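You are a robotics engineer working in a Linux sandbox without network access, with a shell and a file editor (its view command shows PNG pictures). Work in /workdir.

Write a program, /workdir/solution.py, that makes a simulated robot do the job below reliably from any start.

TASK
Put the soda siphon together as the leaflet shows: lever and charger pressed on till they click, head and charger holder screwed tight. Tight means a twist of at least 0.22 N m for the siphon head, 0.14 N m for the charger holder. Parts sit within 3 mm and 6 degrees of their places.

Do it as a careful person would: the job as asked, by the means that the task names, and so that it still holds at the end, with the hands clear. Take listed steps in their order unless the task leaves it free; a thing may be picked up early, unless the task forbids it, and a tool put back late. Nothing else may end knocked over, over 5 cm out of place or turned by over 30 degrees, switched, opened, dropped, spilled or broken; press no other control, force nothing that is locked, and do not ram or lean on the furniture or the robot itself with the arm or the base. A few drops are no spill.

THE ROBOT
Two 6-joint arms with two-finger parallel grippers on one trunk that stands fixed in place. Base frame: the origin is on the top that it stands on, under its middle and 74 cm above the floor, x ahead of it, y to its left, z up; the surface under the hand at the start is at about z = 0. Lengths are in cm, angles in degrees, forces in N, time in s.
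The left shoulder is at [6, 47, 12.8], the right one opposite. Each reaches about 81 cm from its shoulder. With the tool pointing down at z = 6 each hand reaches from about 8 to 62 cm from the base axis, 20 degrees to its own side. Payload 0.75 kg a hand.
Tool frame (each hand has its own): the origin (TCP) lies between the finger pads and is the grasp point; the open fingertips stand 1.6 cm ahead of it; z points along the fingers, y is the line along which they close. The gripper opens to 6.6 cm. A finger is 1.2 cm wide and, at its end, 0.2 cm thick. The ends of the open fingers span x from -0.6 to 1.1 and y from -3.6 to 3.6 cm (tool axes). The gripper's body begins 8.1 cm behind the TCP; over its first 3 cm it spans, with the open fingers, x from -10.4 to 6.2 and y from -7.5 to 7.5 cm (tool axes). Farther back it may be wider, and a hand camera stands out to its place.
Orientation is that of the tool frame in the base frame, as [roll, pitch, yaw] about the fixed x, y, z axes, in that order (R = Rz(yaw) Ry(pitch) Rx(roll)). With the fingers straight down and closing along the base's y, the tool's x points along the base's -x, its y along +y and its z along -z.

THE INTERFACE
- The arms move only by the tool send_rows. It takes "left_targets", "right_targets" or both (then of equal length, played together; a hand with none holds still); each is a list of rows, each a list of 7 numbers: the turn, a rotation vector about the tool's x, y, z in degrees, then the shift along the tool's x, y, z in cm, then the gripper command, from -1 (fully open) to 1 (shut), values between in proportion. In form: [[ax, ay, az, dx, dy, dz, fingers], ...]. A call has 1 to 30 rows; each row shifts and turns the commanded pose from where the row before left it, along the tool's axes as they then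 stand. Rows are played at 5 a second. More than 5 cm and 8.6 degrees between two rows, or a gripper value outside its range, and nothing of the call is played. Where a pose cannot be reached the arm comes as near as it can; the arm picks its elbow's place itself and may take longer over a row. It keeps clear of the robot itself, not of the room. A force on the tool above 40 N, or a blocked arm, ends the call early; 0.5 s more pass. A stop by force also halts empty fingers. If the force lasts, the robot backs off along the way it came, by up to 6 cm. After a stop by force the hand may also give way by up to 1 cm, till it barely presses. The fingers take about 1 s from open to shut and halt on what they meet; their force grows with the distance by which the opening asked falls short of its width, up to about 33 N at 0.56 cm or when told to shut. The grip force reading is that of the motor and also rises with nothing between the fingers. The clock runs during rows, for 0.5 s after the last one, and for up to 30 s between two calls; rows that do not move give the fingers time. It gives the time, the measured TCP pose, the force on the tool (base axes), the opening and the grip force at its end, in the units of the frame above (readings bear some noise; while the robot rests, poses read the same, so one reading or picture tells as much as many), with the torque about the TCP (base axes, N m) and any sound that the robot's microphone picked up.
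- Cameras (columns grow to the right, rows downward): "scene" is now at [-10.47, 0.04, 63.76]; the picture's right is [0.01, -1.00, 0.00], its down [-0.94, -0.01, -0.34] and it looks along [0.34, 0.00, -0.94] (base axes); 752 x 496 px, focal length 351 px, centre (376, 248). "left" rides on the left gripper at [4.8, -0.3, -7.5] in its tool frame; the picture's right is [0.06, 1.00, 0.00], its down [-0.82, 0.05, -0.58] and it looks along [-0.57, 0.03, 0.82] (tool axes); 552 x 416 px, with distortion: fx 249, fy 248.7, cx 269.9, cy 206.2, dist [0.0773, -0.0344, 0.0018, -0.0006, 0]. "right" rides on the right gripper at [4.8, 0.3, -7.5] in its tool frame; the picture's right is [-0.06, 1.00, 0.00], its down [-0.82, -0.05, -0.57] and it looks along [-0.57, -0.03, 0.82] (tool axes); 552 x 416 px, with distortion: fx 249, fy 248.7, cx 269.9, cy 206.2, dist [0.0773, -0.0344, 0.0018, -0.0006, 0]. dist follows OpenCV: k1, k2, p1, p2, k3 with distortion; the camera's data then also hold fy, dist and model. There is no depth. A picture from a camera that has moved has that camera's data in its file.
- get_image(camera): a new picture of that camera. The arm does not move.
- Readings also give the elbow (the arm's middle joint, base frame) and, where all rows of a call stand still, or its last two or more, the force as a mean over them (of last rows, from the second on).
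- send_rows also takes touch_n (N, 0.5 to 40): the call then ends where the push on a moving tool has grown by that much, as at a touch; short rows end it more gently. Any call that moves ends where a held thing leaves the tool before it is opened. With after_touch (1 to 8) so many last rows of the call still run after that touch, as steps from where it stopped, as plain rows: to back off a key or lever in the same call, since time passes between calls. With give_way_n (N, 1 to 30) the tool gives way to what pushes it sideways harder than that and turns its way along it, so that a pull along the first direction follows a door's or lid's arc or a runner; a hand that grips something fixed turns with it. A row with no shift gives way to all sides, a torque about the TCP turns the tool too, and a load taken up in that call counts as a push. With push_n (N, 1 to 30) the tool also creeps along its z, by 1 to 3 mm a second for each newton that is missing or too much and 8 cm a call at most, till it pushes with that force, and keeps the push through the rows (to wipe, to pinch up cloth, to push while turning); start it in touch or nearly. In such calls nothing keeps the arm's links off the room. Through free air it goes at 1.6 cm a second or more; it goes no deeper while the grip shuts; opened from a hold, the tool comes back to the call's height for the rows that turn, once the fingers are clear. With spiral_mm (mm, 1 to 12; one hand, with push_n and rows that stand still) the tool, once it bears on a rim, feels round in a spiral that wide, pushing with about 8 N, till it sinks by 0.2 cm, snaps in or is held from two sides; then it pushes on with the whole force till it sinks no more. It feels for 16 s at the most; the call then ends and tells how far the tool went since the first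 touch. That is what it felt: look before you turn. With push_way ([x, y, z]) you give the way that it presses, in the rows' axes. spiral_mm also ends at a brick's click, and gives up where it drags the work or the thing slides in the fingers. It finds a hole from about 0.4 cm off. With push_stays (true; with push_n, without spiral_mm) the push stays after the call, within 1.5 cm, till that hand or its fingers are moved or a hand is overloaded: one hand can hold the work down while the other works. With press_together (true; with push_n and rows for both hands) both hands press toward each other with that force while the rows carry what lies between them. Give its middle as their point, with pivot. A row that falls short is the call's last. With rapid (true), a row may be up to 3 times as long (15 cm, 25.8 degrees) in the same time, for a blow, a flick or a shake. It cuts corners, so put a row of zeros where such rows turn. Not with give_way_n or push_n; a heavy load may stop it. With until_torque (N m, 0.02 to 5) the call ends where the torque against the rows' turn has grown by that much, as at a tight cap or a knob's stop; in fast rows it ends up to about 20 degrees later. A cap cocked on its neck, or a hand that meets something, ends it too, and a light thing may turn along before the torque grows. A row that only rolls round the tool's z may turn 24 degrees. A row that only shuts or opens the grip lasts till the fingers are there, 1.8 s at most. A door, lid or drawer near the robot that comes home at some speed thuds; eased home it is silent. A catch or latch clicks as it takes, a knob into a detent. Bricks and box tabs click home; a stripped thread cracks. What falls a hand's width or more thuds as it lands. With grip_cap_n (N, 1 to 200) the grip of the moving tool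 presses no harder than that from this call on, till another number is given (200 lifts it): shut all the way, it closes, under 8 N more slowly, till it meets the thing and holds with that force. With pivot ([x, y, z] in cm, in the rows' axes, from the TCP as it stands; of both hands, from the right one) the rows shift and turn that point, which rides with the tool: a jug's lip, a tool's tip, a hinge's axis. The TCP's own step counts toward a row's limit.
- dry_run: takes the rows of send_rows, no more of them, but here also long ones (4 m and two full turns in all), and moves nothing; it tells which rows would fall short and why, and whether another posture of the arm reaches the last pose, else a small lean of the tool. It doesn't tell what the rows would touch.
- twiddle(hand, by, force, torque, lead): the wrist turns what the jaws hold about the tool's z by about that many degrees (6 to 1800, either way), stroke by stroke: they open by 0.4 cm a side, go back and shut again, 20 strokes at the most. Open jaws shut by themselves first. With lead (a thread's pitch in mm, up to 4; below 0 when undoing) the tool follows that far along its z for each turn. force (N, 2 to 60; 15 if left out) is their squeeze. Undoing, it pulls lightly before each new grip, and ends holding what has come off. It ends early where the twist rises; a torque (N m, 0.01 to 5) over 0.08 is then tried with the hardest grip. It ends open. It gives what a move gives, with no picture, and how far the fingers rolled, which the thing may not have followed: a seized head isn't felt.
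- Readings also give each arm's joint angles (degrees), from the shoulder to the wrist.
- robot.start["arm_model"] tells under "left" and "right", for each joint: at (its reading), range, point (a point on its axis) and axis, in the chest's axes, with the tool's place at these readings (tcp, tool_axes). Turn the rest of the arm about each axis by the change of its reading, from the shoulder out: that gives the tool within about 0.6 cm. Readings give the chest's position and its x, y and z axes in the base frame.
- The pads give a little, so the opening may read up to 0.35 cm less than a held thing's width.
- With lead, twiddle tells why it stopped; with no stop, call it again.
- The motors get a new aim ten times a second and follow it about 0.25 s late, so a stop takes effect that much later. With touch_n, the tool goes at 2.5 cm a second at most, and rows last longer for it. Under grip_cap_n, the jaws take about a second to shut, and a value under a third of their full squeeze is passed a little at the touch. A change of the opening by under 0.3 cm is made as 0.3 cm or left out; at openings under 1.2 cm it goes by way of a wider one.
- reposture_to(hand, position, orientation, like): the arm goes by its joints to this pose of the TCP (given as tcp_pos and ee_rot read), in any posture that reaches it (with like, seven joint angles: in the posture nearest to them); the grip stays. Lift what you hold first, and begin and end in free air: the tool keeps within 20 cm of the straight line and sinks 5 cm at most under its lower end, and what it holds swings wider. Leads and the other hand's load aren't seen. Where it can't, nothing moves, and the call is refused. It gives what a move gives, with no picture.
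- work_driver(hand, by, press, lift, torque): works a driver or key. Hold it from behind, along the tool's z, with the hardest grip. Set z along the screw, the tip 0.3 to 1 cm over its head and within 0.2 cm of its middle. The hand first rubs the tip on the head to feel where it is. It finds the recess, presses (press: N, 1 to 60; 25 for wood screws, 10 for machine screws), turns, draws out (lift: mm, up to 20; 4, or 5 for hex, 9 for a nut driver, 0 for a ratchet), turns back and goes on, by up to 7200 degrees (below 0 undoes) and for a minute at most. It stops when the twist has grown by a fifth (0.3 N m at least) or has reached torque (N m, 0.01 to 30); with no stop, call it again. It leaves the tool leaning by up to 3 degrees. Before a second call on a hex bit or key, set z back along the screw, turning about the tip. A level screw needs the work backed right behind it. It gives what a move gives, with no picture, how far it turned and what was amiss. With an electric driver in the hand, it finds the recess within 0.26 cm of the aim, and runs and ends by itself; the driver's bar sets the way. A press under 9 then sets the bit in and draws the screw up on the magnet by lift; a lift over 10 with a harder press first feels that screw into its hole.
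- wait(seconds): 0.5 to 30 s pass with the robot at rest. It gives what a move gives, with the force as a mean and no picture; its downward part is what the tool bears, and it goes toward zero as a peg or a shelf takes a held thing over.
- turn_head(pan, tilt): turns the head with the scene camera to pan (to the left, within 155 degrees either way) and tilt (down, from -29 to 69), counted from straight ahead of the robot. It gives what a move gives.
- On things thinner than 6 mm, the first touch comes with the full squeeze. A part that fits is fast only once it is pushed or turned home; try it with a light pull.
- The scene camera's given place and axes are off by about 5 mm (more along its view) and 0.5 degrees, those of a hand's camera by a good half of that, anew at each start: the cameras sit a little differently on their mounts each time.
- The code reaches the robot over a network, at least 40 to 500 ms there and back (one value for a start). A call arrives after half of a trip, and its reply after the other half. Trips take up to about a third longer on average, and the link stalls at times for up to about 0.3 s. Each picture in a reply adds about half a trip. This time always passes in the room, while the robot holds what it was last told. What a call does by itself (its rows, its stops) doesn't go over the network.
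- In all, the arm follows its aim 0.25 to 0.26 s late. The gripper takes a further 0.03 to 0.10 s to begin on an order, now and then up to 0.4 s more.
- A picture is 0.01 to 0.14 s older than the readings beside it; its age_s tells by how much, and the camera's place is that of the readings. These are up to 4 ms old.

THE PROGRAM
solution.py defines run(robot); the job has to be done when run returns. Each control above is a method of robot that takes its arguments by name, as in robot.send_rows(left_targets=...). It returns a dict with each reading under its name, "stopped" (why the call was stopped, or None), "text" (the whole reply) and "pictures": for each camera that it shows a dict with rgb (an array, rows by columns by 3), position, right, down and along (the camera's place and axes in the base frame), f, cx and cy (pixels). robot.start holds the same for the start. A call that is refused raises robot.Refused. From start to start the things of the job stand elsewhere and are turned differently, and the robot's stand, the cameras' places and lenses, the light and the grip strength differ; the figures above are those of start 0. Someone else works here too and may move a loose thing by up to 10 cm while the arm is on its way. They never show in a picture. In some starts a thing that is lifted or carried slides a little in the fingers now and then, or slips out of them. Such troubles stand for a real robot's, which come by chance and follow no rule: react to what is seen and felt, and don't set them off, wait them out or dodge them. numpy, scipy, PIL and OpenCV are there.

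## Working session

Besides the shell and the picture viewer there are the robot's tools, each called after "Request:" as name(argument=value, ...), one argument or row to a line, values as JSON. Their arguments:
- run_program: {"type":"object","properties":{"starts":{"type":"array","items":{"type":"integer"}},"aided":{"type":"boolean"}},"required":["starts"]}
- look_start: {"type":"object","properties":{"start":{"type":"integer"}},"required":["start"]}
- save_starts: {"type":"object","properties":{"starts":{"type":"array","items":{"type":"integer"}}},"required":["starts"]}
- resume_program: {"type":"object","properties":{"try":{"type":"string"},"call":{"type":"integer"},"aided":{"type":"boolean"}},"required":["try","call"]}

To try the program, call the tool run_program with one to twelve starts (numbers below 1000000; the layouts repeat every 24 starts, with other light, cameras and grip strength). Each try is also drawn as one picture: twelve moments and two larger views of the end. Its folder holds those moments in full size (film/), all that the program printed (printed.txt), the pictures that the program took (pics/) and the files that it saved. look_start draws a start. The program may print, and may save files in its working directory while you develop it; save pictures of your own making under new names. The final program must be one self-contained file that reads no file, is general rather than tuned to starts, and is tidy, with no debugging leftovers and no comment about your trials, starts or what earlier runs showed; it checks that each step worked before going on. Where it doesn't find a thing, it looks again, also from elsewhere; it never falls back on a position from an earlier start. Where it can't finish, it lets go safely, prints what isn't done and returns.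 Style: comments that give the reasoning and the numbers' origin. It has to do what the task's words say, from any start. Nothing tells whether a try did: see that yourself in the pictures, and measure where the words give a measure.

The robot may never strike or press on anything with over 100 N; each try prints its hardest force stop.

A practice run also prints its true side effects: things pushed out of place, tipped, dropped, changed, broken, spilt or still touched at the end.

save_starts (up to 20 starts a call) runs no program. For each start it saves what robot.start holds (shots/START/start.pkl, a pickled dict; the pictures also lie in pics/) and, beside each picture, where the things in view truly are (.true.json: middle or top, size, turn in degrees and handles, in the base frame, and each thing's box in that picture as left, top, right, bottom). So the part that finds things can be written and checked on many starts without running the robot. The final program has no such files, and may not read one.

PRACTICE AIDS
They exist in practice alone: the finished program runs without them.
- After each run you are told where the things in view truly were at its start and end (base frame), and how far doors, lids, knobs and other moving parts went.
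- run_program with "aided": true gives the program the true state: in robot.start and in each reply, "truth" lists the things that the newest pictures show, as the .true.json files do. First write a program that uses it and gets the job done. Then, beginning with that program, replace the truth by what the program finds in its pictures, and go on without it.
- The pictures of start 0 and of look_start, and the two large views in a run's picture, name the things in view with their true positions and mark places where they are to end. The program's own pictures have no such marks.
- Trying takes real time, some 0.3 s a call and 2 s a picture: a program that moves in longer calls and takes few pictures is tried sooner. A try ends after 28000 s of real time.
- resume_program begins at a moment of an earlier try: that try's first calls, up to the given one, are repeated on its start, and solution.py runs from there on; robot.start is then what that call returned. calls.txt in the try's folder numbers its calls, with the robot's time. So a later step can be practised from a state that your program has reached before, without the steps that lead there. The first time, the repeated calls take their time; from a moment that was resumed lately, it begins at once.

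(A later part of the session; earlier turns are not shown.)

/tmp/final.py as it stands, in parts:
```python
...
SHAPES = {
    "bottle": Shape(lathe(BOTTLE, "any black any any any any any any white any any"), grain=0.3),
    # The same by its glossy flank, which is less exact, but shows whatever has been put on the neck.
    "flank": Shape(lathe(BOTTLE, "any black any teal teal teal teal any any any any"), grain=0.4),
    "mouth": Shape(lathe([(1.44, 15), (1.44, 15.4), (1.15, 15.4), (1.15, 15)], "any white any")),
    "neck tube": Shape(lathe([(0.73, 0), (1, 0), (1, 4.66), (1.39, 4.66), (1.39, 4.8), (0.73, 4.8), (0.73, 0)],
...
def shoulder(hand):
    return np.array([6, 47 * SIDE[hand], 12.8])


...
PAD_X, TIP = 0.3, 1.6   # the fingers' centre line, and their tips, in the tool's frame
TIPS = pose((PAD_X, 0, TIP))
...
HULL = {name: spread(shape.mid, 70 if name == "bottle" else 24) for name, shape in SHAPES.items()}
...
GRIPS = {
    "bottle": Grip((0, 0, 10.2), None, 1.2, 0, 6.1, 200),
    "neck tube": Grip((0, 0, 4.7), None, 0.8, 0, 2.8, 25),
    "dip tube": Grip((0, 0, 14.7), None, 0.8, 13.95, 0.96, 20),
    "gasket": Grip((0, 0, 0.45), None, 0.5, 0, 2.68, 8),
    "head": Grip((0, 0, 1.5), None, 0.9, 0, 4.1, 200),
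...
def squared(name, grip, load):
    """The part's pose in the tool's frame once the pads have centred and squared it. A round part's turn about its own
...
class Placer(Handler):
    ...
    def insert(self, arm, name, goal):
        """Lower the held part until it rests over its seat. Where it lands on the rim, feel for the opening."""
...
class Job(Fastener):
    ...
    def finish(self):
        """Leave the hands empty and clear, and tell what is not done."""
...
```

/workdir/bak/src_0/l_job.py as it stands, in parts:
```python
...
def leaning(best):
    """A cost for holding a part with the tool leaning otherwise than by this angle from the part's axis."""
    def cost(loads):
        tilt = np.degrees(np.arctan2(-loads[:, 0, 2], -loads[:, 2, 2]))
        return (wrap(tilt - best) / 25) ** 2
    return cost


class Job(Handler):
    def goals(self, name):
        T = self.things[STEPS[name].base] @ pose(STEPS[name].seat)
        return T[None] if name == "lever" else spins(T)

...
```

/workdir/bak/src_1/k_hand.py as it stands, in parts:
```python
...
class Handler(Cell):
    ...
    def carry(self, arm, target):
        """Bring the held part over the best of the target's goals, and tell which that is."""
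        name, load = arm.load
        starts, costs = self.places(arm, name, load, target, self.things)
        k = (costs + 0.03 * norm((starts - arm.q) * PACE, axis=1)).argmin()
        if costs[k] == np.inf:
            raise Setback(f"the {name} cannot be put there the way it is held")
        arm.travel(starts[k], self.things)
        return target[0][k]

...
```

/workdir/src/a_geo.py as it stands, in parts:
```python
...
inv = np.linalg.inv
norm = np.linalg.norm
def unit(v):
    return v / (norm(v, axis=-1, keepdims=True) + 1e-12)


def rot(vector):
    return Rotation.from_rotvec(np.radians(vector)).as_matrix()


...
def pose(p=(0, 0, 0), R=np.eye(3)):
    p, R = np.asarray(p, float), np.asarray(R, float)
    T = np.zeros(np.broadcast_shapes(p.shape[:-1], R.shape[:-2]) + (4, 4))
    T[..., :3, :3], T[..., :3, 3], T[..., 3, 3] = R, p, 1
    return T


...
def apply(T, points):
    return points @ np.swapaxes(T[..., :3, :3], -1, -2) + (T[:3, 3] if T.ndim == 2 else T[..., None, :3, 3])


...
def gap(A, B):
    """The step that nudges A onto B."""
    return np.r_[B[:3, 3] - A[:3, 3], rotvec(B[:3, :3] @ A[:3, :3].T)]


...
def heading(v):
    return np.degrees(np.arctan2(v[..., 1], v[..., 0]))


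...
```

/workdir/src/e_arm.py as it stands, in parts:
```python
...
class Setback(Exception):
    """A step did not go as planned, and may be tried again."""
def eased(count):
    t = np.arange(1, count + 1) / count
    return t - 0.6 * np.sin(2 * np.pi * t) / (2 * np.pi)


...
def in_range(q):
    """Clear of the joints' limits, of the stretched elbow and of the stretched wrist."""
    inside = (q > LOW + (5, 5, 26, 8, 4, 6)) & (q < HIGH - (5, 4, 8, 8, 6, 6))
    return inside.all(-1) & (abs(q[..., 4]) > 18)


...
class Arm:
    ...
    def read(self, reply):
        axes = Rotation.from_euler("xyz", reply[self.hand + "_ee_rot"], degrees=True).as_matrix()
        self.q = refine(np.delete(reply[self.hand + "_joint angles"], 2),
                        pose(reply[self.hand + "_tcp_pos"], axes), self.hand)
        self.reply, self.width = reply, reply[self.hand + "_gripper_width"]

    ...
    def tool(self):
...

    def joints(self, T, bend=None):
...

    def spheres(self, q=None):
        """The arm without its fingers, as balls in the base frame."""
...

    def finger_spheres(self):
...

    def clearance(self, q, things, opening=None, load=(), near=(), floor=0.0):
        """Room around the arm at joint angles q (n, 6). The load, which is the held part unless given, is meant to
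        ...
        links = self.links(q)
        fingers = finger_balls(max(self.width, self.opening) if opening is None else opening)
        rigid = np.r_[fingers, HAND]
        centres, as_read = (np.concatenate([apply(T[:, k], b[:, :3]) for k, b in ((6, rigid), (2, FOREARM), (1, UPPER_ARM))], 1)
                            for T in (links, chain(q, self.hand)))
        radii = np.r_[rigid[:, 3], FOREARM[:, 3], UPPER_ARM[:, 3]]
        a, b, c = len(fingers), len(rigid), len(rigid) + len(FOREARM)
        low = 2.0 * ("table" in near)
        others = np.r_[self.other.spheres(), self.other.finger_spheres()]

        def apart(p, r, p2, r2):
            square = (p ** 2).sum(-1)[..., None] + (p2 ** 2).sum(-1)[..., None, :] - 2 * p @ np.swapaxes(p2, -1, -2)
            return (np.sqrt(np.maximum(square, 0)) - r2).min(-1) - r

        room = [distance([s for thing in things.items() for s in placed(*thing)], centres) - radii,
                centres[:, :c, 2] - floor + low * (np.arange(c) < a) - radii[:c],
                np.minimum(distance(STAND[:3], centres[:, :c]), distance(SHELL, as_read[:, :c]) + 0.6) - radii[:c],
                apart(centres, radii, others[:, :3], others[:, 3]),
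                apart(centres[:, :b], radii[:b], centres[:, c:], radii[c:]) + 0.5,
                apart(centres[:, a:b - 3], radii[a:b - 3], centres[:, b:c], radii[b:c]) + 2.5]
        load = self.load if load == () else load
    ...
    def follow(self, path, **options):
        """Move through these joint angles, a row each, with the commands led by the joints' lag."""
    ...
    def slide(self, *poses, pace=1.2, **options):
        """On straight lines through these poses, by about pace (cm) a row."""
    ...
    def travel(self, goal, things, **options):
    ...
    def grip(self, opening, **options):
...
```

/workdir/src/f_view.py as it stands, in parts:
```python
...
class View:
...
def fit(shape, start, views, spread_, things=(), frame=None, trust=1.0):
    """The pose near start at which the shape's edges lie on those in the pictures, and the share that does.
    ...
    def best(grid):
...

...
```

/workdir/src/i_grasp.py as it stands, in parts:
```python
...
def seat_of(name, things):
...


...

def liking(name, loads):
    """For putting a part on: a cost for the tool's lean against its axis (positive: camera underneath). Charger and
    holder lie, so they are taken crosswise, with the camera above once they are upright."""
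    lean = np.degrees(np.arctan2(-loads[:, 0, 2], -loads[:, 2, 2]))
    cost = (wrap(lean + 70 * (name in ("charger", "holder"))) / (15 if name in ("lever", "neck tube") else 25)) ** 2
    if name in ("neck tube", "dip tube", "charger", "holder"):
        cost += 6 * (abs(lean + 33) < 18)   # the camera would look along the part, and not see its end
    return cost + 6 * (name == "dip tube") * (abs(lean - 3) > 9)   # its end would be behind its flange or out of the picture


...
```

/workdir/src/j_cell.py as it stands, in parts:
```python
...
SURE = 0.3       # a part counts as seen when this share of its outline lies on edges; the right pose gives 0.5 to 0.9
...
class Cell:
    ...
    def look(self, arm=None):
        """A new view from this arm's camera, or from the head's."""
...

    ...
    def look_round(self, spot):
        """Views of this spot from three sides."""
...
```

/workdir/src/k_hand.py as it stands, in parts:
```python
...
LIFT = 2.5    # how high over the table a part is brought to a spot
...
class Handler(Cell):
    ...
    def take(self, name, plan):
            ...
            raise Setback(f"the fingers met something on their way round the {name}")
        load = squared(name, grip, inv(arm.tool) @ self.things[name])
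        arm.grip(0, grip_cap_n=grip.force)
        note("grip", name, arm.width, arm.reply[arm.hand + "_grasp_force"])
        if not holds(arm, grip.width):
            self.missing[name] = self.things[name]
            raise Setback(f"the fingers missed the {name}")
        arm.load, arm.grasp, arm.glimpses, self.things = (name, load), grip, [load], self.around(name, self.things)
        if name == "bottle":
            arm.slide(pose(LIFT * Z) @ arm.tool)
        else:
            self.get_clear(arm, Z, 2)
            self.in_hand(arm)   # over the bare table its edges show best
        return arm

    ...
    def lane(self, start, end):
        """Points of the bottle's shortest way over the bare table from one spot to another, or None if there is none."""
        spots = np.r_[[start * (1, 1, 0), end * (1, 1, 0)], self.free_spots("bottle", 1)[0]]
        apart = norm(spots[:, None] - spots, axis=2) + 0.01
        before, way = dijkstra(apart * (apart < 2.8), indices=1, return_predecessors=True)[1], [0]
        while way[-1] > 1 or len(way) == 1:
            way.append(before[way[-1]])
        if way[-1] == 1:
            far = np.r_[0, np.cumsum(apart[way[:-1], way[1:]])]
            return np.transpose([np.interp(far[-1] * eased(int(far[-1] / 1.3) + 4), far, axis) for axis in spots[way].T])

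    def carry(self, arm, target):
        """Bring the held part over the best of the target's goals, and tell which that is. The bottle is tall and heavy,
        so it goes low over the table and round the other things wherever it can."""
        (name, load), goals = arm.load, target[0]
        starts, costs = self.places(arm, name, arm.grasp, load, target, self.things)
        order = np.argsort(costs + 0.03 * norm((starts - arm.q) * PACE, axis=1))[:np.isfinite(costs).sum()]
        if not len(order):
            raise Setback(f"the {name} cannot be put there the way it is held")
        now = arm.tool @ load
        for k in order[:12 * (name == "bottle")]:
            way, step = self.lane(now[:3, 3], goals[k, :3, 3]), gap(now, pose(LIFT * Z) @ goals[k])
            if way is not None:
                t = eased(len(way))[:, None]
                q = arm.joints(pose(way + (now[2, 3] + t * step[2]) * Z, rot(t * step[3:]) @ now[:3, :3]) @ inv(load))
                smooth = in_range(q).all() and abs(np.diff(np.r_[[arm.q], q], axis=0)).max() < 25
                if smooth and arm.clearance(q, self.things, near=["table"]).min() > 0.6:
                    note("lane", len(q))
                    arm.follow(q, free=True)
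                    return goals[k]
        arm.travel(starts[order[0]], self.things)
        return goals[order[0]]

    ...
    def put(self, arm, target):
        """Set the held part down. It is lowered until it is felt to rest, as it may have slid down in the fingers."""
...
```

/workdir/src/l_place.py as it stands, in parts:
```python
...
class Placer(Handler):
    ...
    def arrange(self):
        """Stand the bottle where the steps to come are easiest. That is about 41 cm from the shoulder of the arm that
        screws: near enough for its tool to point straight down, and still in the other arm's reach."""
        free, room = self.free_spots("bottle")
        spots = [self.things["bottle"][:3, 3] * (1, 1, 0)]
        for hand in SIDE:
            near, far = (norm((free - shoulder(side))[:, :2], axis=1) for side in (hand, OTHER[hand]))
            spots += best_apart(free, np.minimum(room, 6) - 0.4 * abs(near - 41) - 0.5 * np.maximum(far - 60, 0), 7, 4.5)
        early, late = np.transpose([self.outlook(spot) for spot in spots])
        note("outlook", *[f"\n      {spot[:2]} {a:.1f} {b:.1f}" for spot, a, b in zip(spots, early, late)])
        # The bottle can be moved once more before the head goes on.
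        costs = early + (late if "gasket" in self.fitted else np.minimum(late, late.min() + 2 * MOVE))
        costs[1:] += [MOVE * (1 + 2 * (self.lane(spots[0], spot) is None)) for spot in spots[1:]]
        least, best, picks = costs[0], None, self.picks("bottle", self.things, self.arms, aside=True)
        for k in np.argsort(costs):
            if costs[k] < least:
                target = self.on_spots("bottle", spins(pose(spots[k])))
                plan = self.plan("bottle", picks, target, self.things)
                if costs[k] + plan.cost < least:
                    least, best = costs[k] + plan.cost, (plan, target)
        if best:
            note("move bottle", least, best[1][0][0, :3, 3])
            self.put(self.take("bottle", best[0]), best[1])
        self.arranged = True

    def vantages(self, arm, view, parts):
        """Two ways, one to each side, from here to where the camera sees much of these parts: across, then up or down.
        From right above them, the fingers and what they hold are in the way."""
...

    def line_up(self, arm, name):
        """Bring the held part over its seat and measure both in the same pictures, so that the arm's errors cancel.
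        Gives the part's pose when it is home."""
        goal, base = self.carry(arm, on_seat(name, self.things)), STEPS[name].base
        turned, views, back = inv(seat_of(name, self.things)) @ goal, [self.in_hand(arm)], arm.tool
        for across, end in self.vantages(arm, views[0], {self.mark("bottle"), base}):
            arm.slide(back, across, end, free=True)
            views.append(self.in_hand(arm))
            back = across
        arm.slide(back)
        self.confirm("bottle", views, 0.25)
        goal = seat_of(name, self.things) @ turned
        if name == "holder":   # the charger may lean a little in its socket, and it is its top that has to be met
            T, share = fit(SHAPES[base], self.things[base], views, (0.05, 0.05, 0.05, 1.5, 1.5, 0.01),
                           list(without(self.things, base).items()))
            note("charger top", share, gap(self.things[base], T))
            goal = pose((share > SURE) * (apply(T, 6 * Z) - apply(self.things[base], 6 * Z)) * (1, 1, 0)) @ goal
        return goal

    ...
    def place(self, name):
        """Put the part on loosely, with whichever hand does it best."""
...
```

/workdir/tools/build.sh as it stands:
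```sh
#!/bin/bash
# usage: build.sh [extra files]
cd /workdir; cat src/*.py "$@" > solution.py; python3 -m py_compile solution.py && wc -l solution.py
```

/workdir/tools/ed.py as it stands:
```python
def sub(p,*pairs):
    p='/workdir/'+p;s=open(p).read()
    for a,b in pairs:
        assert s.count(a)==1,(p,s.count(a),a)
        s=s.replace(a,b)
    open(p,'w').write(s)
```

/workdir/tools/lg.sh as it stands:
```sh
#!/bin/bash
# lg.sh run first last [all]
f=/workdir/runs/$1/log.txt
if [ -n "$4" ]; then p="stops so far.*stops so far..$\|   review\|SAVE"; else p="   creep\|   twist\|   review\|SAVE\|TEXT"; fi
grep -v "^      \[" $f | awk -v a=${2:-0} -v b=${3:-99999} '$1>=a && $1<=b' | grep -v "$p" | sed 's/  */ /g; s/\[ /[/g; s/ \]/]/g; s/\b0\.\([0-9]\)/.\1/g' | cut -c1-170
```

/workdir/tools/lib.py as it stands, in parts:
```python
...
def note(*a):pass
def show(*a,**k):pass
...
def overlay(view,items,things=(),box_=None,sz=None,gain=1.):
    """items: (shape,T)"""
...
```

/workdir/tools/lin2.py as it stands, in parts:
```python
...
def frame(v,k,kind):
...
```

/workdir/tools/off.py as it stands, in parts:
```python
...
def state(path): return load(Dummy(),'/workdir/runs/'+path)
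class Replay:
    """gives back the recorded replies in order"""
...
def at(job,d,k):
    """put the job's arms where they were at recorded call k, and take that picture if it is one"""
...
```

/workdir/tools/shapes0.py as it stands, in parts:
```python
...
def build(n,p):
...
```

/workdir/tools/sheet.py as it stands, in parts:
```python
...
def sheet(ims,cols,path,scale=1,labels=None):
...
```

```bash
cd /workdir && export OMP_NUM_THREADS=1 OPENBLAS_NUM_THREADS=1 && cat > /tmp/a.py <<'EOF'
import sys;sys.path.insert(0,'/workdir/tools')
from off import *
d='062_start231'
job=state(d+'/state_10_0.pkl');arm=job.arms[0]
g=GRIPS['dip tube']
at(job,d,149);load=squared('dip tube',g,inv(arm.tool)@job.things['dip tube']);print(load)
ims=[]
for k in (151,153,155,157,167,198):
    view=at(job,d,k);frame=view.tool@pose((PAD_X,0,TIP-g.depth));out=[]
    for a in range(-40,41,10):
        st=frame@pose(R=rot(a*Y))@inv(frame)@view.tool@load
        T,s=fit(SHAPES['dip tube'],st,[view],(0.3,0.05,0.3,1,4,1),frame=frame)
        out.append((s,gap(inv(frame)@view.tool@load,inv(frame)@T)[4],T))
    print(k,[f'{s:.2f}@{a:.0f}' for s,a,_ in out])
    T=max(out,key=lambda o:o[0])[2];print('  ',apply(inv(frame)@T,np.array(g.point,float)))
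    ims.append(overlay(view,[(SHAPES['dip tube'],T)])[:260,150:400])
sheet([cv2.resize(i,None,fx=2,fy=2) for i in ims],3,'view/a.png')
EOF
python3 /tmp/a.py
```

```text
[[-0.78 -0.   -0.63 10.4 ]
 [ 0.    1.   -0.    0.  ]
 [ 0.63 -0.   -0.78 12.26]
 [ 0.    0.    0.    1.  ]]
151 ['0.36@-33', '0.37@-25', '0.48@-9', '0.64@-3', '0.65@-1', '0.38@11', '0.38@12', '0.23@24', '0.27@47']
   [0.45 0.   0.  ]
153 ['0.13@-39', '0.15@-29', '0.14@-17', '0.14@-11', '0.08@1', '0.17@10', '0.17@12', '0.06@29', '0.08@44']
   [0.27 0.   0.07]
155 ['0.12@-40', '0.20@-24', '0.24@-16', '0.25@-6', '0.30@7', '0.26@9', '0.21@12', '0.16@28', '0.13@44']
   [ 0.26 -0.    0.06]
157 ['0.15@-33', '0.17@-27', '0.12@-25', '0.24@-6', '0.25@-1', '0.25@9', '0.10@21', '0.10@32', '0.10@43']
   [0.44 0.   0.03]
167 ['0.11@-37', '0.15@-28', '0.18@-20', '0.15@-15', '0.18@-1', '0.14@12', '0.16@20', '0.10@28', '0.12@40']
   [ 0.69 -0.    0.05]
198 ['0.08@-40', '0.09@-27', '0.09@-15', '0.20@-1', '0.21@1', '0.16@12', '0.14@14', '0.05@28', '0.06@38']
   [ 0.44 -0.   -0.  ]
```

View /workdir/view/a.png

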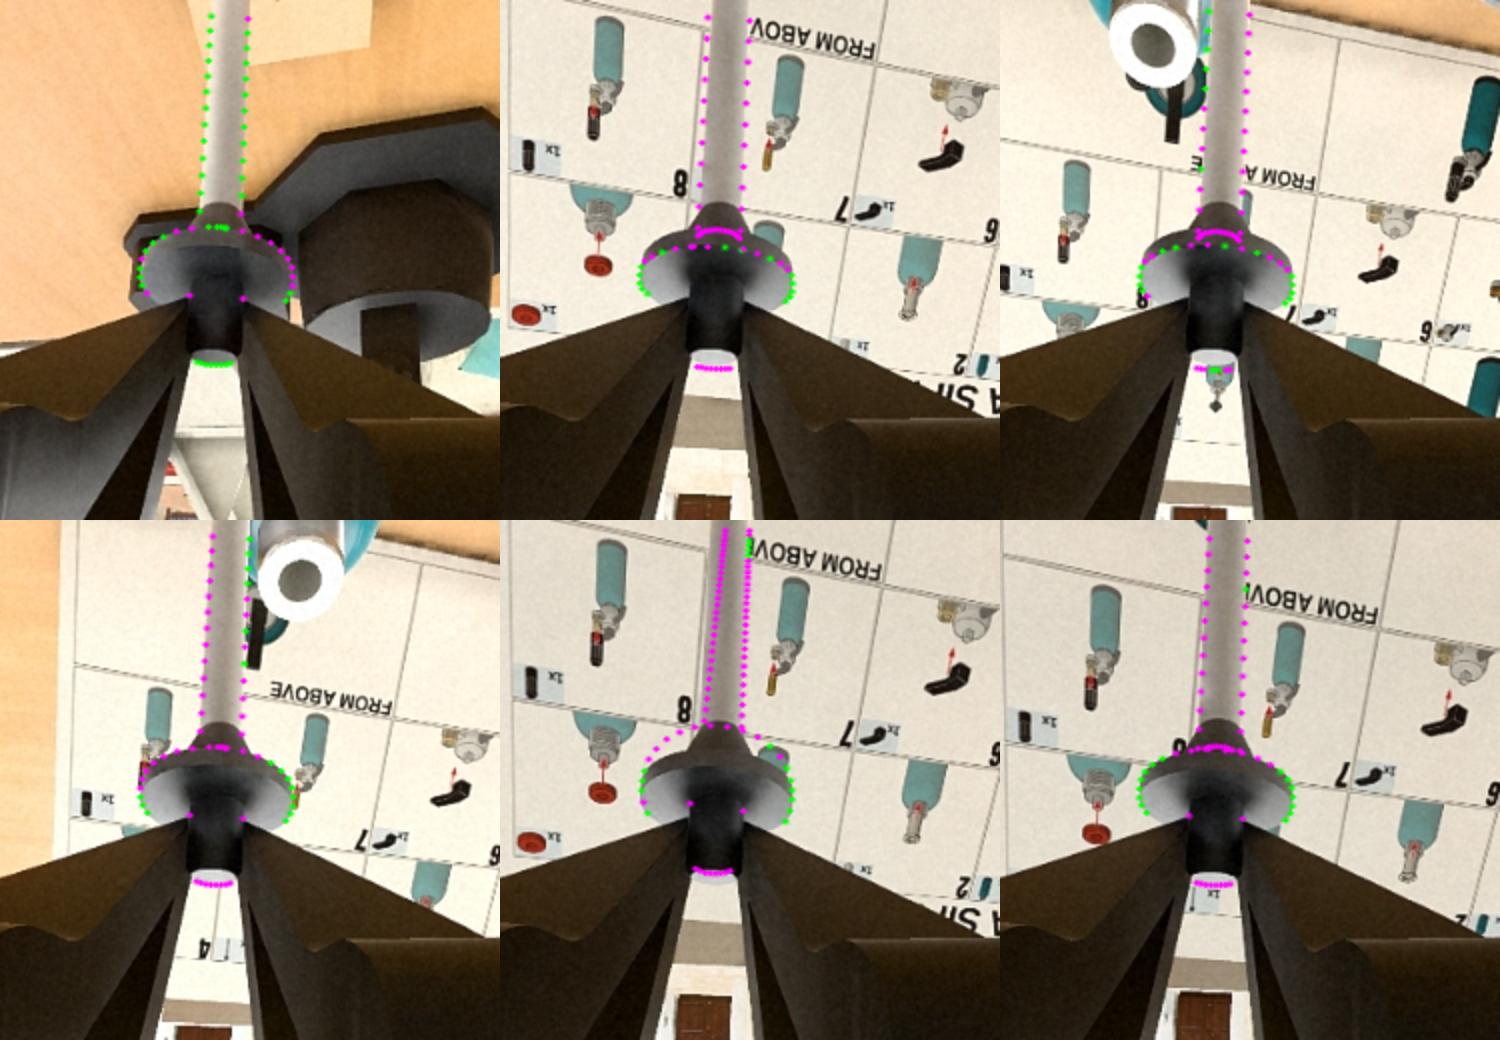

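```bash
cd /workdir && export OMP_NUM_THREADS=1 OPENBLAS_NUM_THREADS=1 && cat > /tmp/a.py <<'EOF'
import sys;sys.path.insert(0,'/workdir/tools')
from off import *
d='062_start231'
C=Replay(d).C
ks=[k for k in range(195,236) if C[k][0]=='get_image']
sheet([C[k][2]['pictures'][C[k][1]['camera']]['rgb'][:330,:552,::-1] for k in ks],3,'view/a.png',.85,ks)
for k in range(196,231):
    n,kw,r=C[k]
    if n=='send_rows':print(k,len(kw['left_targets']),r.get('left_tcp_pos'),r.get('left_force'),r.get('left_gripper_width'),r.get('heard'))
EOF
python3 /tmp/a.py
```

```text
196 3 [0.98, 15.32, 29.43] [2.0, -10.5, 5.9] 0.86 None
197 3 [1.0, 15.36, 29.28] [2.0, -10.7, 6.6] 0.86 None
199 17 [0.57, 15.94, 17.6] [3.5, -1.6, 9.6] 0.86 None
200 3 [0.56, 15.97, 17.46] [2.6, 1.0, 11.0] 0.86 None
201 3 [0.45, 15.96, 17.32] [0.3, 0.2, 12.6] 0.86 None
202 4 [0.43, 15.96, 17.29] [0.4, -0.8, 11.7] 0.86 None
203 19 [0.05, 15.46, 32.45] [-2.0, 12.1, -9.9] 0.86 None
204 30 [27.77, 40.65, 28.87] [9.5, -2.0, 8.1] 0.86 None
205 8 [27.85, 44.1, 28.7] [9.7, -3.6, 7.7] 0.86 None
207 29 [0.45, 15.41, 33.15] [2.4, -1.4, -0.8] 0.86 None
209 13 [6.08, 17.46, 27.84] [4.1, -9.7, 6.3] 0.86 None
211 17 [2.33, 20.95, 28.0] [2.4, -9.2, 7.4] 0.86 None
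213 7 [2.4, 20.71, 33.17] [-4.1, 5.9, -9.4] 0.86 None
214 7 [0.4, 15.96, 32.48] [0.7, 9.3, -8.4] 0.86 None
215 4 [0.37, 15.85, 31.55] [0.2, -7.4, 7.6] 0.86 None
216 3 [0.42, 15.88, 31.36] [0.3, -7.1, 7.6] 0.86 None
217 3 [0.44, 15.87, 31.06] [1.6, -8.8, 7.9] 0.86 None
218 3 [0.36, 15.83, 30.61] [2.9, -10.8, 7.3] 0.86 None
219 3 [0.38, 15.87, 30.34] [1.0, -10.2, 6.7] 0.86 None
220 3 [0.41, 15.81, 30.09] [1.1, -9.8, 7.0] 0.86 None
221 3 [0.39, 15.84, 29.8] [1.1, -11.0, 6.2] 0.86 None
223 17 [0.66, 16.31, 17.87] [0.5, 1.1, 5.3] 0.86 None
224 3 [0.65, 16.25, 17.67] [2.0, -0.2, 9.9] 0.86 None
225 3 [0.59, 16.23, 17.56] [2.3, -2.6, 11.4] 0.86 None
226 3 [0.51, 16.24, 17.46] [2.3, -7.7, 12.2] 0.86 None
227 1 [0.52, 16.25, 17.42] [0.9, -2.7, 0.6] 0.86 None
228 4 [0.51, 16.26, 17.42] [2.9, -2.3, -0.9] 1.87 None
229 8 [2.85, 18.39, 21.09] [-1.5, -3.7, -8.1] 1.87 None
```

View /workdir/view/a.png

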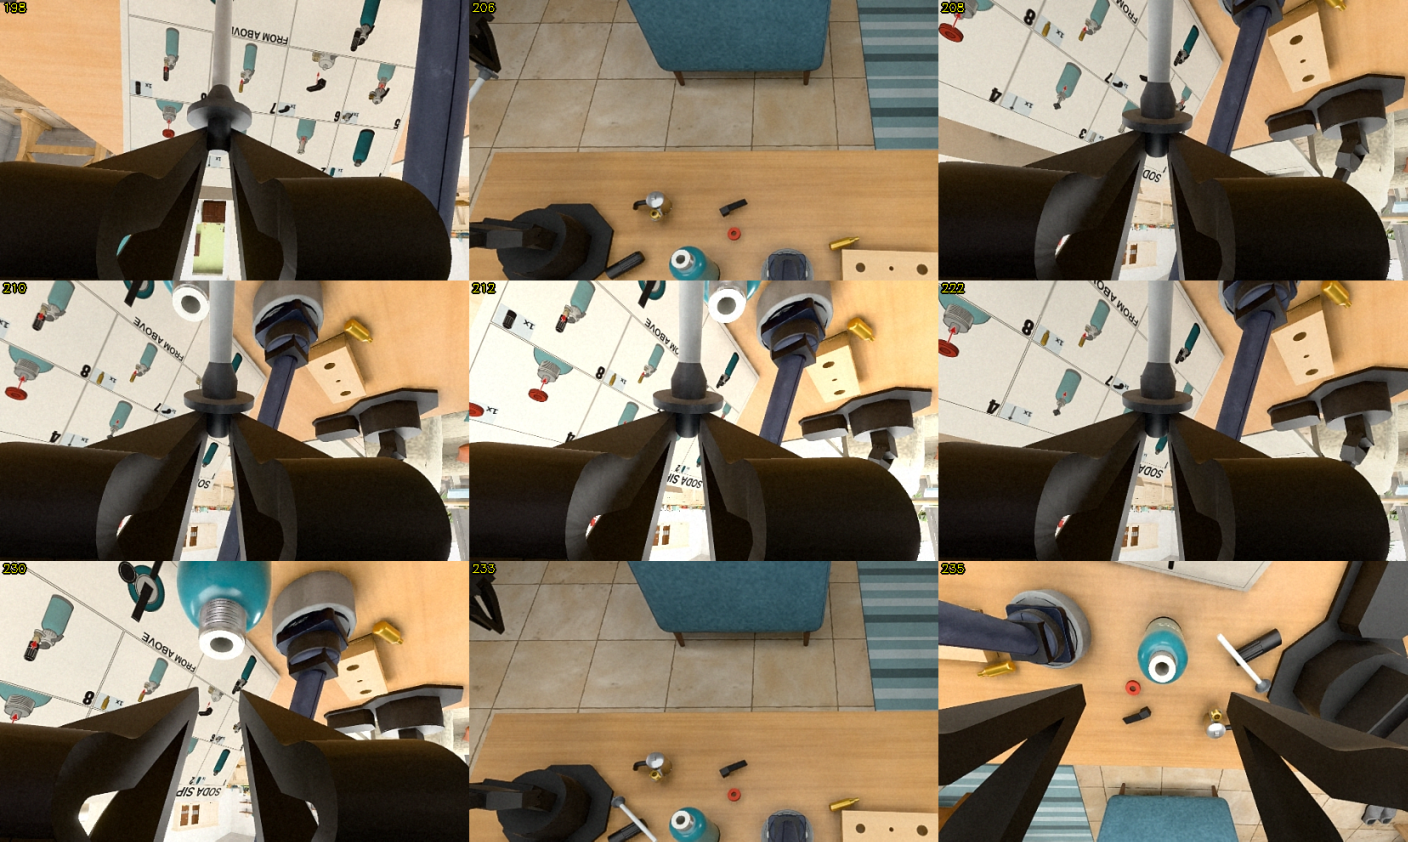

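```bash
cd /workdir && export OMP_NUM_THREADS=1 OPENBLAS_NUM_THREADS=1 && cat > /tmp/a.py <<'EOF'
import sys;sys.path.insert(0,'/workdir/tools')
from off import *
for d,ks in (('062_start225',range(78,85)),('062_start230',range(240,246))):
    C=Replay(d).C
    for k in ks:
        n,kw,r=C[k]
        if n=='send_rows':
            h='left' if 'left_targets' in kw else 'right'
            print(d,k,h,len(kw[h+'_targets']),r.get(h+'_tcp_pos'),r.get(h+'_ee_rot'),r.get(h+'_force'),r.get(h+'_gripper_width'),r.get('heard'),r['time'],r['stopped'])
            if r['stopped']: print(np.linalg.norm(np.array(kw[h+'_targets'])[:,3:6],axis=1))
EOF
python3 /tmp/a.py; tools/lg.sh 062_start230 225 275 | head -40; sed -n 1,200p src/b_shape.py | grep -n "bottle\|flank\|mouth" 
```

```text
062_start225 78 left 3 [19.7, 24.08, 10.49] [177.7, 14.3, 119.1] [0.6, -0.1, 6.6] 6.59 None 233.0 None
062_start225 79 left 4 [19.69, 24.04, 10.46] [177.6, 14.4, 119.1] [0.1, 0.2, 5.9] 6.15 None 235.0 None
062_start225 80 left 5 [19.72, 24.03, 13.12] [177.6, 14.6, 119.3] [-2.1, 1.6, -9.6] 5.86 None 237.6 None
062_start225 81 left 30 [18.3, 9.4, 12.99] [177.4, 14.4, 108.3] [0.1, 0.5, 0.0] 0.0 None 242.2 stopped in row 15 (left hand): the held thing left the tool; the commanded pose is now the measured one
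[0.81 0.52 0.55 0.61 0.69 0.8  0.91 1.   1.15 1.27 1.37 1.43 1.58 1.69 1.76 1.82 1.85 1.86 1.84 1.77 1.77 1.66 1.55 1.49 1.31 1.25 1.09 1.85 0.94 0.78]
062_start225 82 left 4 [18.3, 9.41, 12.99] [177.3, 14.4, 108.3] [0.4, -0.2, 0.7] 0.0 None 243.9 None
062_start225 83 left 22 [26.7, 44.72, 29.0] [177.7, -0.7, 161.3] [1.3, -0.9, -7.2] 0.0 None 249.4 None
062_start230 240 left 3 [10.92, 4.8, 10.53] [179.5, 7.2, 89.3] [0.2, -2.5, 6.9] 6.58 None 469.7 None
062_start230 241 left 4 [11.0, 4.78, 10.49] [179.4, 7.3, 89.3] [0.4, 2.4, 3.9] 6.16 None 471.7 None
062_start230 242 left 5 [10.97, 4.97, 12.28] [179.5, 6.5, 89.3] [-0.3, -0.1, -12.3] 6.16 None 473.4 None
062_start230 243 left 15 [10.97, -2.21, 12.66] [179.3, 6.8, 89.3] [-0.2, -3.1, 1.5] 0.0 None 476.1 stopped in row 8 (left hand): the held thing left the tool; the commanded pose is now the measured one
[2.17 0.54 0.77 1.03 1.29 1.47 1.53 1.49 1.28 1.   0.77 0.54 0.41 0.   0.  ]
062_start230 244 left 4 [10.97, -2.21, 12.65] [179.3, 6.8, 89.3] [0.1, -2.2, 1.2] 0.0 None 477.5 None
062_start230 245 left 30 [26.86, 44.21, 28.94] [179.3, -0.5, 159.5] [9.8, -2.4, 7.4] 0.0 None 484.2 None
241 grip bottle 6.16 33.30
242 lane 13
243 SETBACK the left arm was stopped: stopped in row 8 (left hand): the held thing left the tool; the commanded pose is now the measured one
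256 retrace .58 [10.66 2.72 .09]
256 sighted gasket .82 [-.04 .02 .04 -0. 0. -0.]
256 STEP place head 508.00
256 outlook 
256 move bottle 19.13 [12. -7.2 0.]
256 take bottle .80 right [86.55 26.46 58.48 -2.97 91.61 49.2] [-.08 -0. -1.] (0, 0, 10.2)
259 sighted gasket .69 [-.02 -.02 .02 -0. 0. 0.]
261 sighted gasket .64 [-.01 .01 .03 -0. 0. 0.]
261 sighted gasket .70 [-.02 -.02 .02 -0. 0. 0.]
113:    "bottle": Shape(lathe(BOTTLE, "any black any any any any any any white any any"), grain=0.3),
114:    # The same by its glossy flank, which is less exact, but shows whatever has been put on the neck.
115:    "flank": Shape(lathe(BOTTLE, "any black any teal teal teal teal any any any any"), grain=0.4),
116:    "mouth": Shape(lathe([(1.44, 15), (1.44, 15.4), (1.15, 15.4), (1.15, 15)], "any white any")),
```

```bash
cd /workdir && export OMP_NUM_THREADS=1 OPENBLAS_NUM_THREADS=1 && sed -n 70,125p src/b_shape.py; cat > /tmp/a.py <<'EOF'
import sys;sys.path.insert(0,'/workdir/tools')
from off import *
import re
for f in sorted(glob.glob('/workdir/runs/062*/log.txt')+glob.glob('/workdir/runs/058*/log.txt')+glob.glob('/workdir/runs/049*/log.txt')):
    d=f.split('/')[3];L=open(f).read()
    if not os.path.exists(f[:-7]+'calls.pkl'): continue
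    C=Replay(d).C
    for m in re.finditer(r'(\d+) take bottle \S+ (\w+) \[.*?\] (\[.*?\])[\s\S]*?(\d+) grip bottle ',L):
        k,h=int(m[4]),m[2];out=[]
        for j in range(k,k+12):
            n,kw,r=C[j]
            if n!='send_rows' or r[h+'_gripper_width']>6.4:break
            out.append(f"{r[h+'_gripper_width']:.2f}/{r[h+'_tcp_pos'][2]:.1f}")
        print(d[4:],m[3],' '.join(out[:8]))
EOF
python3 /tmp/a.py
```

```text
    """A skin of revolution; the profile (radius, height) runs from the bottom outward, up, and inward."""
    r, z = np.array(profile, float).T[:, :, None]
    a = np.arange(sides) * 2 * np.pi / sides
    r = r * (1 + 0.33 * (np.pi / sides) ** 2)  # the polygon's mean radius is the circle's
    return np.stack([r * np.cos(a), r * np.sin(a), z + 0 * a], -1) + at, paint


def sweep(path, section, paint):
    """A skin with closed ends along a path in the y-z plane; section holds (along x, across) for its corners."""
    path = np.array(path, float)
    ways = unit(np.diff(path, axis=0))
    across = np.cross(unit(np.r_[ways[:1], ways[:-1] + ways[1:], ways[-1:]]), X)
    section = np.array(section, float)
    rings = path[:, None] + section[:, :1] * X + section[:, 1:] * across[:, None]
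    return np.r_[rings[:1] * 0 + path[0], rings, rings[:1] * 0 + path[-1]], paint


def oblong(a, b):
    return np.array([(1, -1), (1, 1), (-1, 1), (-1, -1)]) * (a / 2, b / 2)


def box(size, foot, paint):
    return sweep([foot, np.add(foot, size[2] * Z)], oblong(*size[:2]), paint)


def slabs(sections, paint):
    """A skin along y with closed ends; each section holds y, the width, and the heights of its bottom and top."""
    rings = np.array([[(-w / 2, y, low), (-w / 2, y, high), (w / 2, y, high), (w / 2, y, low)] for y, w, low, high in sections])
    ends = rings * 0 + rings.mean(1, keepdims=True)
    return np.r_[ends[:1], rings, ends[-1:]], paint


def hoop(radius, sides=12):
    a = np.arange(sides) * 2 * np.pi / sides
    return radius * np.c_[np.cos(a), np.sin(a)]


# The parts as measured in close pictures, each upright as it is in the finished siphon, origin under its axis.
# Faces painted "any" mirror their surroundings or lie in shade; their edges are not looked for.
SOCKET = 3.42
BOTTLE = [(0, 0), (3.1, 0), (3.1, 0.9), (3, 0.9), (3, 11), (2.93, 11.95), (2.49, 13), (1.44, 13.55), (1.44, 15.4),
          (1.15, 15.4), (1.15, 12), (0, 12)]
SHAPES = {
    "bottle": Shape(lathe(BOTTLE, "any black any any any any any any white any any"), grain=0.3),
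    # The same by its glossy flank, which is less exact, but shows whatever has been put on the neck.
    "flank": Shape(lathe(BOTTLE, "any black any teal teal teal teal any any any any"), grain=0.4),
    "mouth": Shape(lathe([(1.44, 15), (1.44, 15.4), (1.15, 15.4), (1.15, 15)], "any white any")),
    "neck tube": Shape(lathe([(0.73, 0), (1, 0), (1, 4.66), (1.39, 4.66), (1.39, 4.8), (0.73, 4.8), (0.73, 0)],
                             "pale pale pale white white any")),
    "dip tube": Shape(lathe([(0, 0), (0.39, 0), (0.39, 13), (0.65, 13.75), (1.37, 13.75), (1.37, 13.95), (0.48, 13.95),
                             (0.48, 15.3), (0, 15.3)], "pale pale grey grey grey grey grey grey"), grain=0.4),
    "gasket": Shape(lathe([(0.56, 0), (1.34, 0), (1.34, 0.8), (0.56, 0.8), (0.56, 0)], "red")),
    "head": Shape(lathe([(0, 0), (2.05, 0), (2.05, 2.4), (1.82, 4.3), (1, 4.5), (0, 4.6)], "chrome"),
                  lathe([(0, 2.6), (1.15, 2.6), (1.15, 3.6), (0.94, 3.6), (0.94, 4.67), (0.54, 4.67), (0.54, 3.6),
                         (0, 3.6)], "any any any gold gold any any", SOCKET * X, 24),
                  box((1, 1.5, 1), (2.2, 0, 2.6), "any"), box((0.78, 0.78, 1.1), (0, 0, 4.4), "any"),
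start200 [-0.13  0.   -0.99] 6.04/10.4 6.04/12.6 6.04/12.5 6.04/11.7 6.04/11.6 6.04/11.2 6.04/10.9 6.04/10.8
start201 [-0.26 -0.   -0.97] 6.16/10.5 6.16/12.8 6.16/12.5 6.16/12.5 6.16/11.7 6.16/11.7 6.16/11.7 6.16/11.8
start201 [-0.26  0.   -0.97] 5.98/10.6 5.98/12.3 5.98/12.7 5.98/12.7 5.98/12.7 5.98/12.7 5.98/12.8 5.98/12.8
start202 [-0.26 -0.   -0.97] 6.09/10.7 6.09/12.8 6.09/12.9 6.09/12.2 6.09/12.2 6.09/12.1 6.09/12.0 6.09/11.9
start203 [ 0. -0. -1.] 6.15/10.9 6.15/12.7 6.15/12.9 6.15/12.4 6.15/12.4 6.15/12.3 6.15/12.1 6.15/11.9
start204 [-0.13 -0.   -0.99] 6.07/10.3 6.07/12.4 6.07/12.4 6.07/11.8 6.07/11.7 6.07/11.7 6.07/11.6 6.07/11.3
start206 [-0.26 -0.   -0.97] 6.00/10.8 6.00/12.8 6.00/12.8 6.00/12.3 6.00/12.0 6.00/11.9 6.00/11.4 6.00/10.9
start206 [-0.13 -0.   -0.99] 6.00/10.5 6.00/12.2 6.00/12.5 6.00/11.6 6.00/11.1 6.00/10.8 6.00/10.5 6.00/10.5
start207 [ 0.  0. -1.] 6.15/10.2 6.15/12.3 6.15/12.4 6.15/11.9 6.15/11.7 6.15/11.7 6.15/11.5 6.15/11.3
start208 [-0.26  0.   -0.97] 5.97/10.4 5.97/12.4 5.97/12.2 5.97/11.4 5.97/11.4 5.97/11.5 5.97/11.6 5.97/11.4
start210 [-0.  0. -1.] 6.14/10.5 6.14/12.8 6.14/12.9 6.14/12.2 6.14/11.9 6.14/11.6 6.14/11.3 6.14/11.1
start211 [-0.26 -0.   -0.97] 6.04/10.6 6.01/12.9 5.97/31.1 5.97/12.4 5.97/11.4 5.97/11.1 5.97/10.8 5.97/10.7
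start213 [-0.26 -0.   -0.97] 6.06/10.6 6.06/12.3 6.06/12.5 6.06/12.2 6.06/12.1 6.06/12.0 6.06/11.8 6.06/11.6
start214 [-0.38 -0.   -0.92] 6.12/10.1 6.12/12.3 6.12/12.2 6.12/11.5 6.12/11.1 6.12/10.7 6.12/10.4 6.12/10.4
start216 [ 0. -0. -1.] 6.10/10.4 6.10/12.6 6.10/12.6 6.10/12.0 6.10/11.9 6.10/11.7 6.10/11.4 6.10/11.2
start218 [ 0.  0. -1.] 6.16/10.5 6.16/12.4 6.16/12.7 6.16/12.4 6.16/12.2 6.16/12.1 6.16/12.0 6.16/11.8
start219 [-0.38 -0.   -0.92] 6.10/10.4 6.10/12.5 6.10/12.8 6.10/12.9 6.10/11.8 6.10/11.8 6.10/11.9 6.10/11.9
start220 [-0.26 -0.   -0.97] 6.00/10.5 6.00/12.8 6.00/12.4 6.00/12.4 6.00/11.9 6.00/11.7 6.00/11.5 6.00/11.3
start221 [-0.13  0.   -0.99] 5.96/10.3 5.96/12.1 5.96/12.3 5.96/11.9 5.96/11.8 5.96/11.8 5.96/11.7 5.96/11.5
start222 [-0.13  0.   -0.99] 6.12/10.5 6.12/12.5 6.12/12.6 6.12/12.2 6.12/12.0 6.12/11.8 6.12/11.7 6.12/11.6
start223 [-0.26 -0.   -0.97] 5.95/10.4 5.95/12.3 5.95/12.6 5.95/12.1 5.95/12.1 5.95/11.9 5.95/11.6 5.95/11.4
start224 [-0.13 -0.   -0.99] 6.00/10.5 6.00/12.6 6.00/12.5 6.00/11.8 6.00/11.8 6.00/11.8 6.00/11.5 6.00/11.3
start225 [-0.26 -0.   -0.97] 6.15/10.5 5.86/13.1 0.00/13.0 0.00/13.0 0.00/29.0
start226 [-0.26 -0.   -0.97] 6.11/10.7 6.11/12.9 6.11/12.9 6.11/12.2 6.11/11.8 6.11/11.7 6.11/11.4 6.11/11.2
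start227 [ 0. -0. -1.] 6.14/11.0 6.14/12.8 6.14/13.2 6.14/12.5 6.14/12.4 6.14/12.2 6.14/12.1 6.14/12.1
start228 [-0.13 -0.   -0.99] 6.08/10.5 6.08/12.2 6.08/12.5 6.08/12.2 6.08/12.1 6.08/12.1 6.08/12.0 6.08/11.8
start230 [ 0. -0. -1.] 5.99/10.7 5.99/12.7 5.99/12.7 5.99/12.2 5.99/12.0 5.99/11.9 5.99/11.5 5.99/11.4
start230 [-0.13 -0.   -0.99] 6.16/10.5 6.16/12.3 0.00/12.7 0.00/12.7 0.00/28.9 0.00/28.9
start230 [-0.08 -0.   -1.  ] 6.16/10.7 6.16/12.4 6.16/12.7 6.16/12.2 6.16/12.1 6.16/12.1 6.16/11.8 6.16/11.8
start231 [ 0.  0. -1.] 6.16/10.1 6.16/12.1 6.16/12.2 6.16/11.7 6.16/11.6 6.16/11.6 6.16/11.4 6.16/11.1
```

```bash
cd /workdir && cat > /tmp/e.py <<'EOF'
import sys; sys.path.insert(0,'tools')
from ed import sub
sub('src/k_hand.py',
("""        if name == "bottle":
            arm.slide(pose(LIFT * Z) @ arm.tool)
""","""        if name == "bottle":
            arm.grasp = grip._replace(width=arm.width)
            arm.slide(pose(LIFT * Z) @ arm.tool)
"""),
("""            return np.transpose([np.interp(far[-1] * eased(int(far[-1] / 1.3) + 4), far, axis) for axis in spots[way].T])
""","""            return np.transpose([np.interp(np.linspace(0, far[-1], int(far[-1] / 0.9) + 4)[1:], far, axis) for axis in spots[way].T])

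    def low_way(self, arm, goal):
        \"\"\"Joint angles that take the held bottle along its lane to over this goal; none if the arm cannot follow that.\"\"\"
        now = arm.tool @ arm.load[1]
        way, step = self.lane(now[:3, 3], goal[:3, 3]), gap(now, pose(LIFT * Z) @ goal)
        if way is not None:
            t = np.linspace(0, 1, len(way) + 1)[1:, None]
            q = arm.joints(pose(way + (now[2, 3] + t * step[2]) * Z, rot(t * step[3:]) @ now[:3, :3]) @ inv(arm.load[1]))
            smooth = in_range(q).all() and abs(np.diff(np.r_[[arm.q], q], axis=0)).max() < 25
            if smooth and arm.clearance(q, self.things, near=["table"]).min() > 0.6:
                return list(q)
        return []

    def haul(self, arm, goals, start):
        \"\"\"The bottle is tall and heavy, so it goes low over the table and round the other things wherever it can, under
        3 cm at a time. If the fingers close further, it has slid down to the table and they are on its shoulder. Dragged on
        for 4 cm it would topple, so its goal is then where it is.\"\"\"
        ways = ((goal, self.low_way(arm, goal)) for goal in goals[:12])
        goal, path = next((way for way in ways if way[1]), (goals[0], []))
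        note("lane", len(path))
        for k in range(0, len(path) or 1, 3):
            if arm.width < arm.grasp.width - 0.12:
                note("slid", arm.width)
                now = arm.tool @ arm.load[1]
                return pose(now[:3, 3] * (1, 1, 0), rot(heading(now[:3, 0]) * Z))
            if path:
                arm.follow(path[k:k + 3], free=True)
            else:
                arm.travel(start, self.things)
        return goal
"""),
("""        \"\"\"Bring the held part over the best of the target's goals, and tell which that is. The bottle is tall and heavy,
        so it goes low over the table and round the other things wherever it can.\"\"\"
""","""        \"\"\"Bring the held part over the best of the target's goals, and tell which that is.\"\"\"
"""),
("""        now = arm.tool @ load
        for k in order[:12 * (name == "bottle")]:
            way, step = self.lane(now[:3, 3], goals[k, :3, 3]), gap(now, pose(LIFT * Z) @ goals[k])
            if way is not None:
                t = eased(len(way))[:, None]
                q = arm.joints(pose(way + (now[2, 3] + t * step[2]) * Z, rot(t * step[3:]) @ now[:3, :3]) @ inv(load))
                smooth = in_range(q).all() and abs(np.diff(np.r_[[arm.q], q], axis=0)).max() < 25
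                if smooth and arm.clearance(q, self.things, near=["table"]).min() > 0.6:
                    note("lane", len(q))
                    arm.follow(q, free=True)
                    return goals[k]
""","""        if name == "bottle":
            return self.haul(arm, goals[order], starts[order[0]])
"""))
sub('src/l_place.py',
("""            self.put(self.take("bottle", best[0]), best[1])
        self.arranged = True
""","""            self.put(self.take("bottle", best[0]), best[1])
            if norm((self.things["bottle"] - best[1][0][0])[:2, 3]) > 1.5:
                raise Setback("the bottle had to be set down on the way")
        self.arranged = True
"""),
("""    def line_up(self, arm, name):
""","""    def from_aside(self, arm):
        \"\"\"Have the other cameras measure where the dip tube's end hangs over the mouth, and correct its lean by that.\"\"\"
        T, mouth = arm.tool @ arm.load[1], self.things["neck tube"]
        views = self.look_round(T[:3, 3]) + [self.look()]
        seen, sure = fit(SHAPES["neck tube"], mouth, views, (0.4, 0.4, 0.3, 0.01, 0.01, 0.01), [("bottle", self.things["bottle"])])
        shift, pads = pose((seen - mouth)[:3, 3]), arm.tool @ TIPS
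        tube, share = fit(SHAPES["dip tube"], shift @ T, views, (0.2, 0.2, 0.2, 1, 3, 1), frame=shift @ pads)
        miss = (inv(shift) @ tube - T)[:3, 3]
        note("from aside", len(views), sure, share, shift[:3, 3], miss, miss @ unit(np.cross(arm.tool[:3, 1], Z)), gap(T, tube)[3:])
        for view in views: show(view, "dip tube", tube); show(view, "neck tube", seen)
        if min(sure, share) > SURE:
            swing = rot(np.degrees(np.cross(miss, Z)) / (pads - T)[2, 3])
            load = inv(arm.tool) @ pose(pads[:3, 3], swing) @ pose(-pads[:3, 3]) @ T
            arm.load, arm.glimpses = ("dip tube", load), [load]

    def line_up(self, arm, name):
"""),
("""        goal = seat_of(name, self.things) @ turned
        if name == "holder":""","""        goal = seat_of(name, self.things) @ turned
        if name == "dip tube" and end_unseen(arm.load[1]):
            self.from_aside(arm)
        if name == "holder":"""))
sub('src/i_grasp.py',
("""def liking(name, loads):
    \"\"\"For putting a part on: a cost for the tool's lean against its axis (positive: camera underneath). Charger and
    holder lie, so they are taken crosswise, with the camera above once they are upright.\"\"\"
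    lean = np.degrees(np.arctan2(-loads[:, 0, 2], -loads[:, 2, 2]))
""","""def leaning(loads):
    \"\"\"The tool's lean against the axis of a part that it holds like this (positive: camera underneath).\"\"\"
    return np.degrees(np.arctan2(-loads[..., 0, 2], -loads[..., 2, 2]))


def end_unseen(loads):
    \"\"\"Whether the end of a dip tube held like this is behind its flange or out of the picture.\"\"\"
    return abs(leaning(loads) - 3) > 9


def liking(name, loads):
    \"\"\"For putting a part on: a cost for the tool's lean. Charger and holder lie, so they are taken crosswise, with the
    camera above once they are upright.\"\"\"
    lean = leaning(loads)
"""),
("""    return cost + 6 * (name == "dip tube") * (abs(lean - 3) > 9)   # its end would be behind its flange or out of the picture
""","""    return cost + 6 * (name == "dip tube") * end_unseen(loads)
"""))
sub('src/e_arm.py',
("""        others = np.r_[self.other.spheres(), self.other.finger_spheres()]
""","""        others = np.r_[self.other.spheres(), self.other.finger_spheres()]
        if self.other.load:
            held = apply(self.other.tool @ self.other.load[1], HULL[self.other.load[0]])
            others = np.r_[others, np.c_[held, np.ones(len(held))]]
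"""))
EOF
python3 /tmp/e.py && cat > exp/m16.py <<'EOF'


def main(robot):
    job = load(robot, STATE)
    job.place("dip tube")
    job.finish()
EOF
for d in 062_start231 049_start207 058_start216 058_start209 058_start212 058_start215; do grep -H -B3 "STEP place dip tube" runs/$d/log.txt | grep SAVE | head -1; done; cat src/a_geo.py | sed -n 1,200p | grep -A8 "^def gap\|^def heading\|^def rot(" ; cat tools/both.py | head -20
```

```text
runs/062_start231/log.txt-134 SAVE 10_0
runs/049_start207/log.txt-138 SAVE 10_0
runs/058_start216/log.txt-144 SAVE 10_0
runs/058_start209/log.txt-122 SAVE 10_0
runs/058_start212/log.txt- 98 SAVE 10_0
runs/058_start215/log.txt-125 SAVE 10_0
def rot(vector):
    return Rotation.from_rotvec(np.radians(vector)).as_matrix()


def rotvec(R):
    return np.degrees(Rotation.from_matrix(R).as_rotvec())


def pose(p=(0, 0, 0), R=np.eye(3)):
--
def gap(A, B):
    """The step that nudges A onto B."""
    return np.r_[B[:3, 3] - A[:3, 3], rotvec(B[:3, :3] @ A[:3, :3].T)]


def wrap(angle):
    return (angle + 180) % 360 - 180


def heading(v):
    return np.degrees(np.arctan2(v[..., 1], v[..., 0]))


def angle_between(a, b):
    return np.degrees(np.arccos(np.clip((unit(a) * unit(b)).sum(-1), -1, 1)))
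"""usage: both.py run:first-last ... -> view/shown.png (the marked crops whose log lines are in that range of calls)"""
import sys,pickle,cv2,numpy as np,re
out=[]
for a in sys.argv[1:]:
    run,r=a.split(':');lo,hi=int(r.split('-')[0]),int(r.split('-')[-1])
    ims=pickle.load(open(f'/workdir/runs/{run}/shown.pkl','rb'))
    if isinstance(ims[0],tuple): ks=[k for k,b in ims];ims=[b for k,b in ims]
    else:
        ks=[int(l.split()[0]) for l in open(f'/workdir/runs/{run}/log.txt') if re.match(r' *\d+ (sighted|seated|in hand)',l)]
        ks=[k for k in ks if k>56];ks=ks if len(ks)==len(ims) else ks+[9999]*len(ims)
    out+=[cv2.imdecode(b,1) for k,b in zip(ks,ims) if lo<=k<=hi]
cols=min(8,len(out));out+=[out[0]*0]*(-len(out)%cols)
cv2.imwrite('/workdir/view/shown.png',np.vstack([np.hstack(out[i:i+cols]) for i in range(0,len(out),cols)]))
```

```bash
cd /workdir && cat > tools/res.sh <<'EOF'
#!/bin/bash
# res.sh main.py run tag
cd /workdir; echo -e "\nSTATE = \"/workdir/runs/$2/state_$3.pkl\"" > /tmp/st.py; tools/build.sh exp/dev.py exp/$1 /tmp/st.py; grep "SAVE $3" runs/$2/log.txt
EOF
chmod +x tools/res.sh; cat > exp/m16.py <<'EOF'


def main(robot):
    job = load(robot, STATE)
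    job.place("dip tube")
EOF
tools/res.sh m16.py 062_start231 10_0
```

```text
2489 solution.py
134 SAVE 10_0
```

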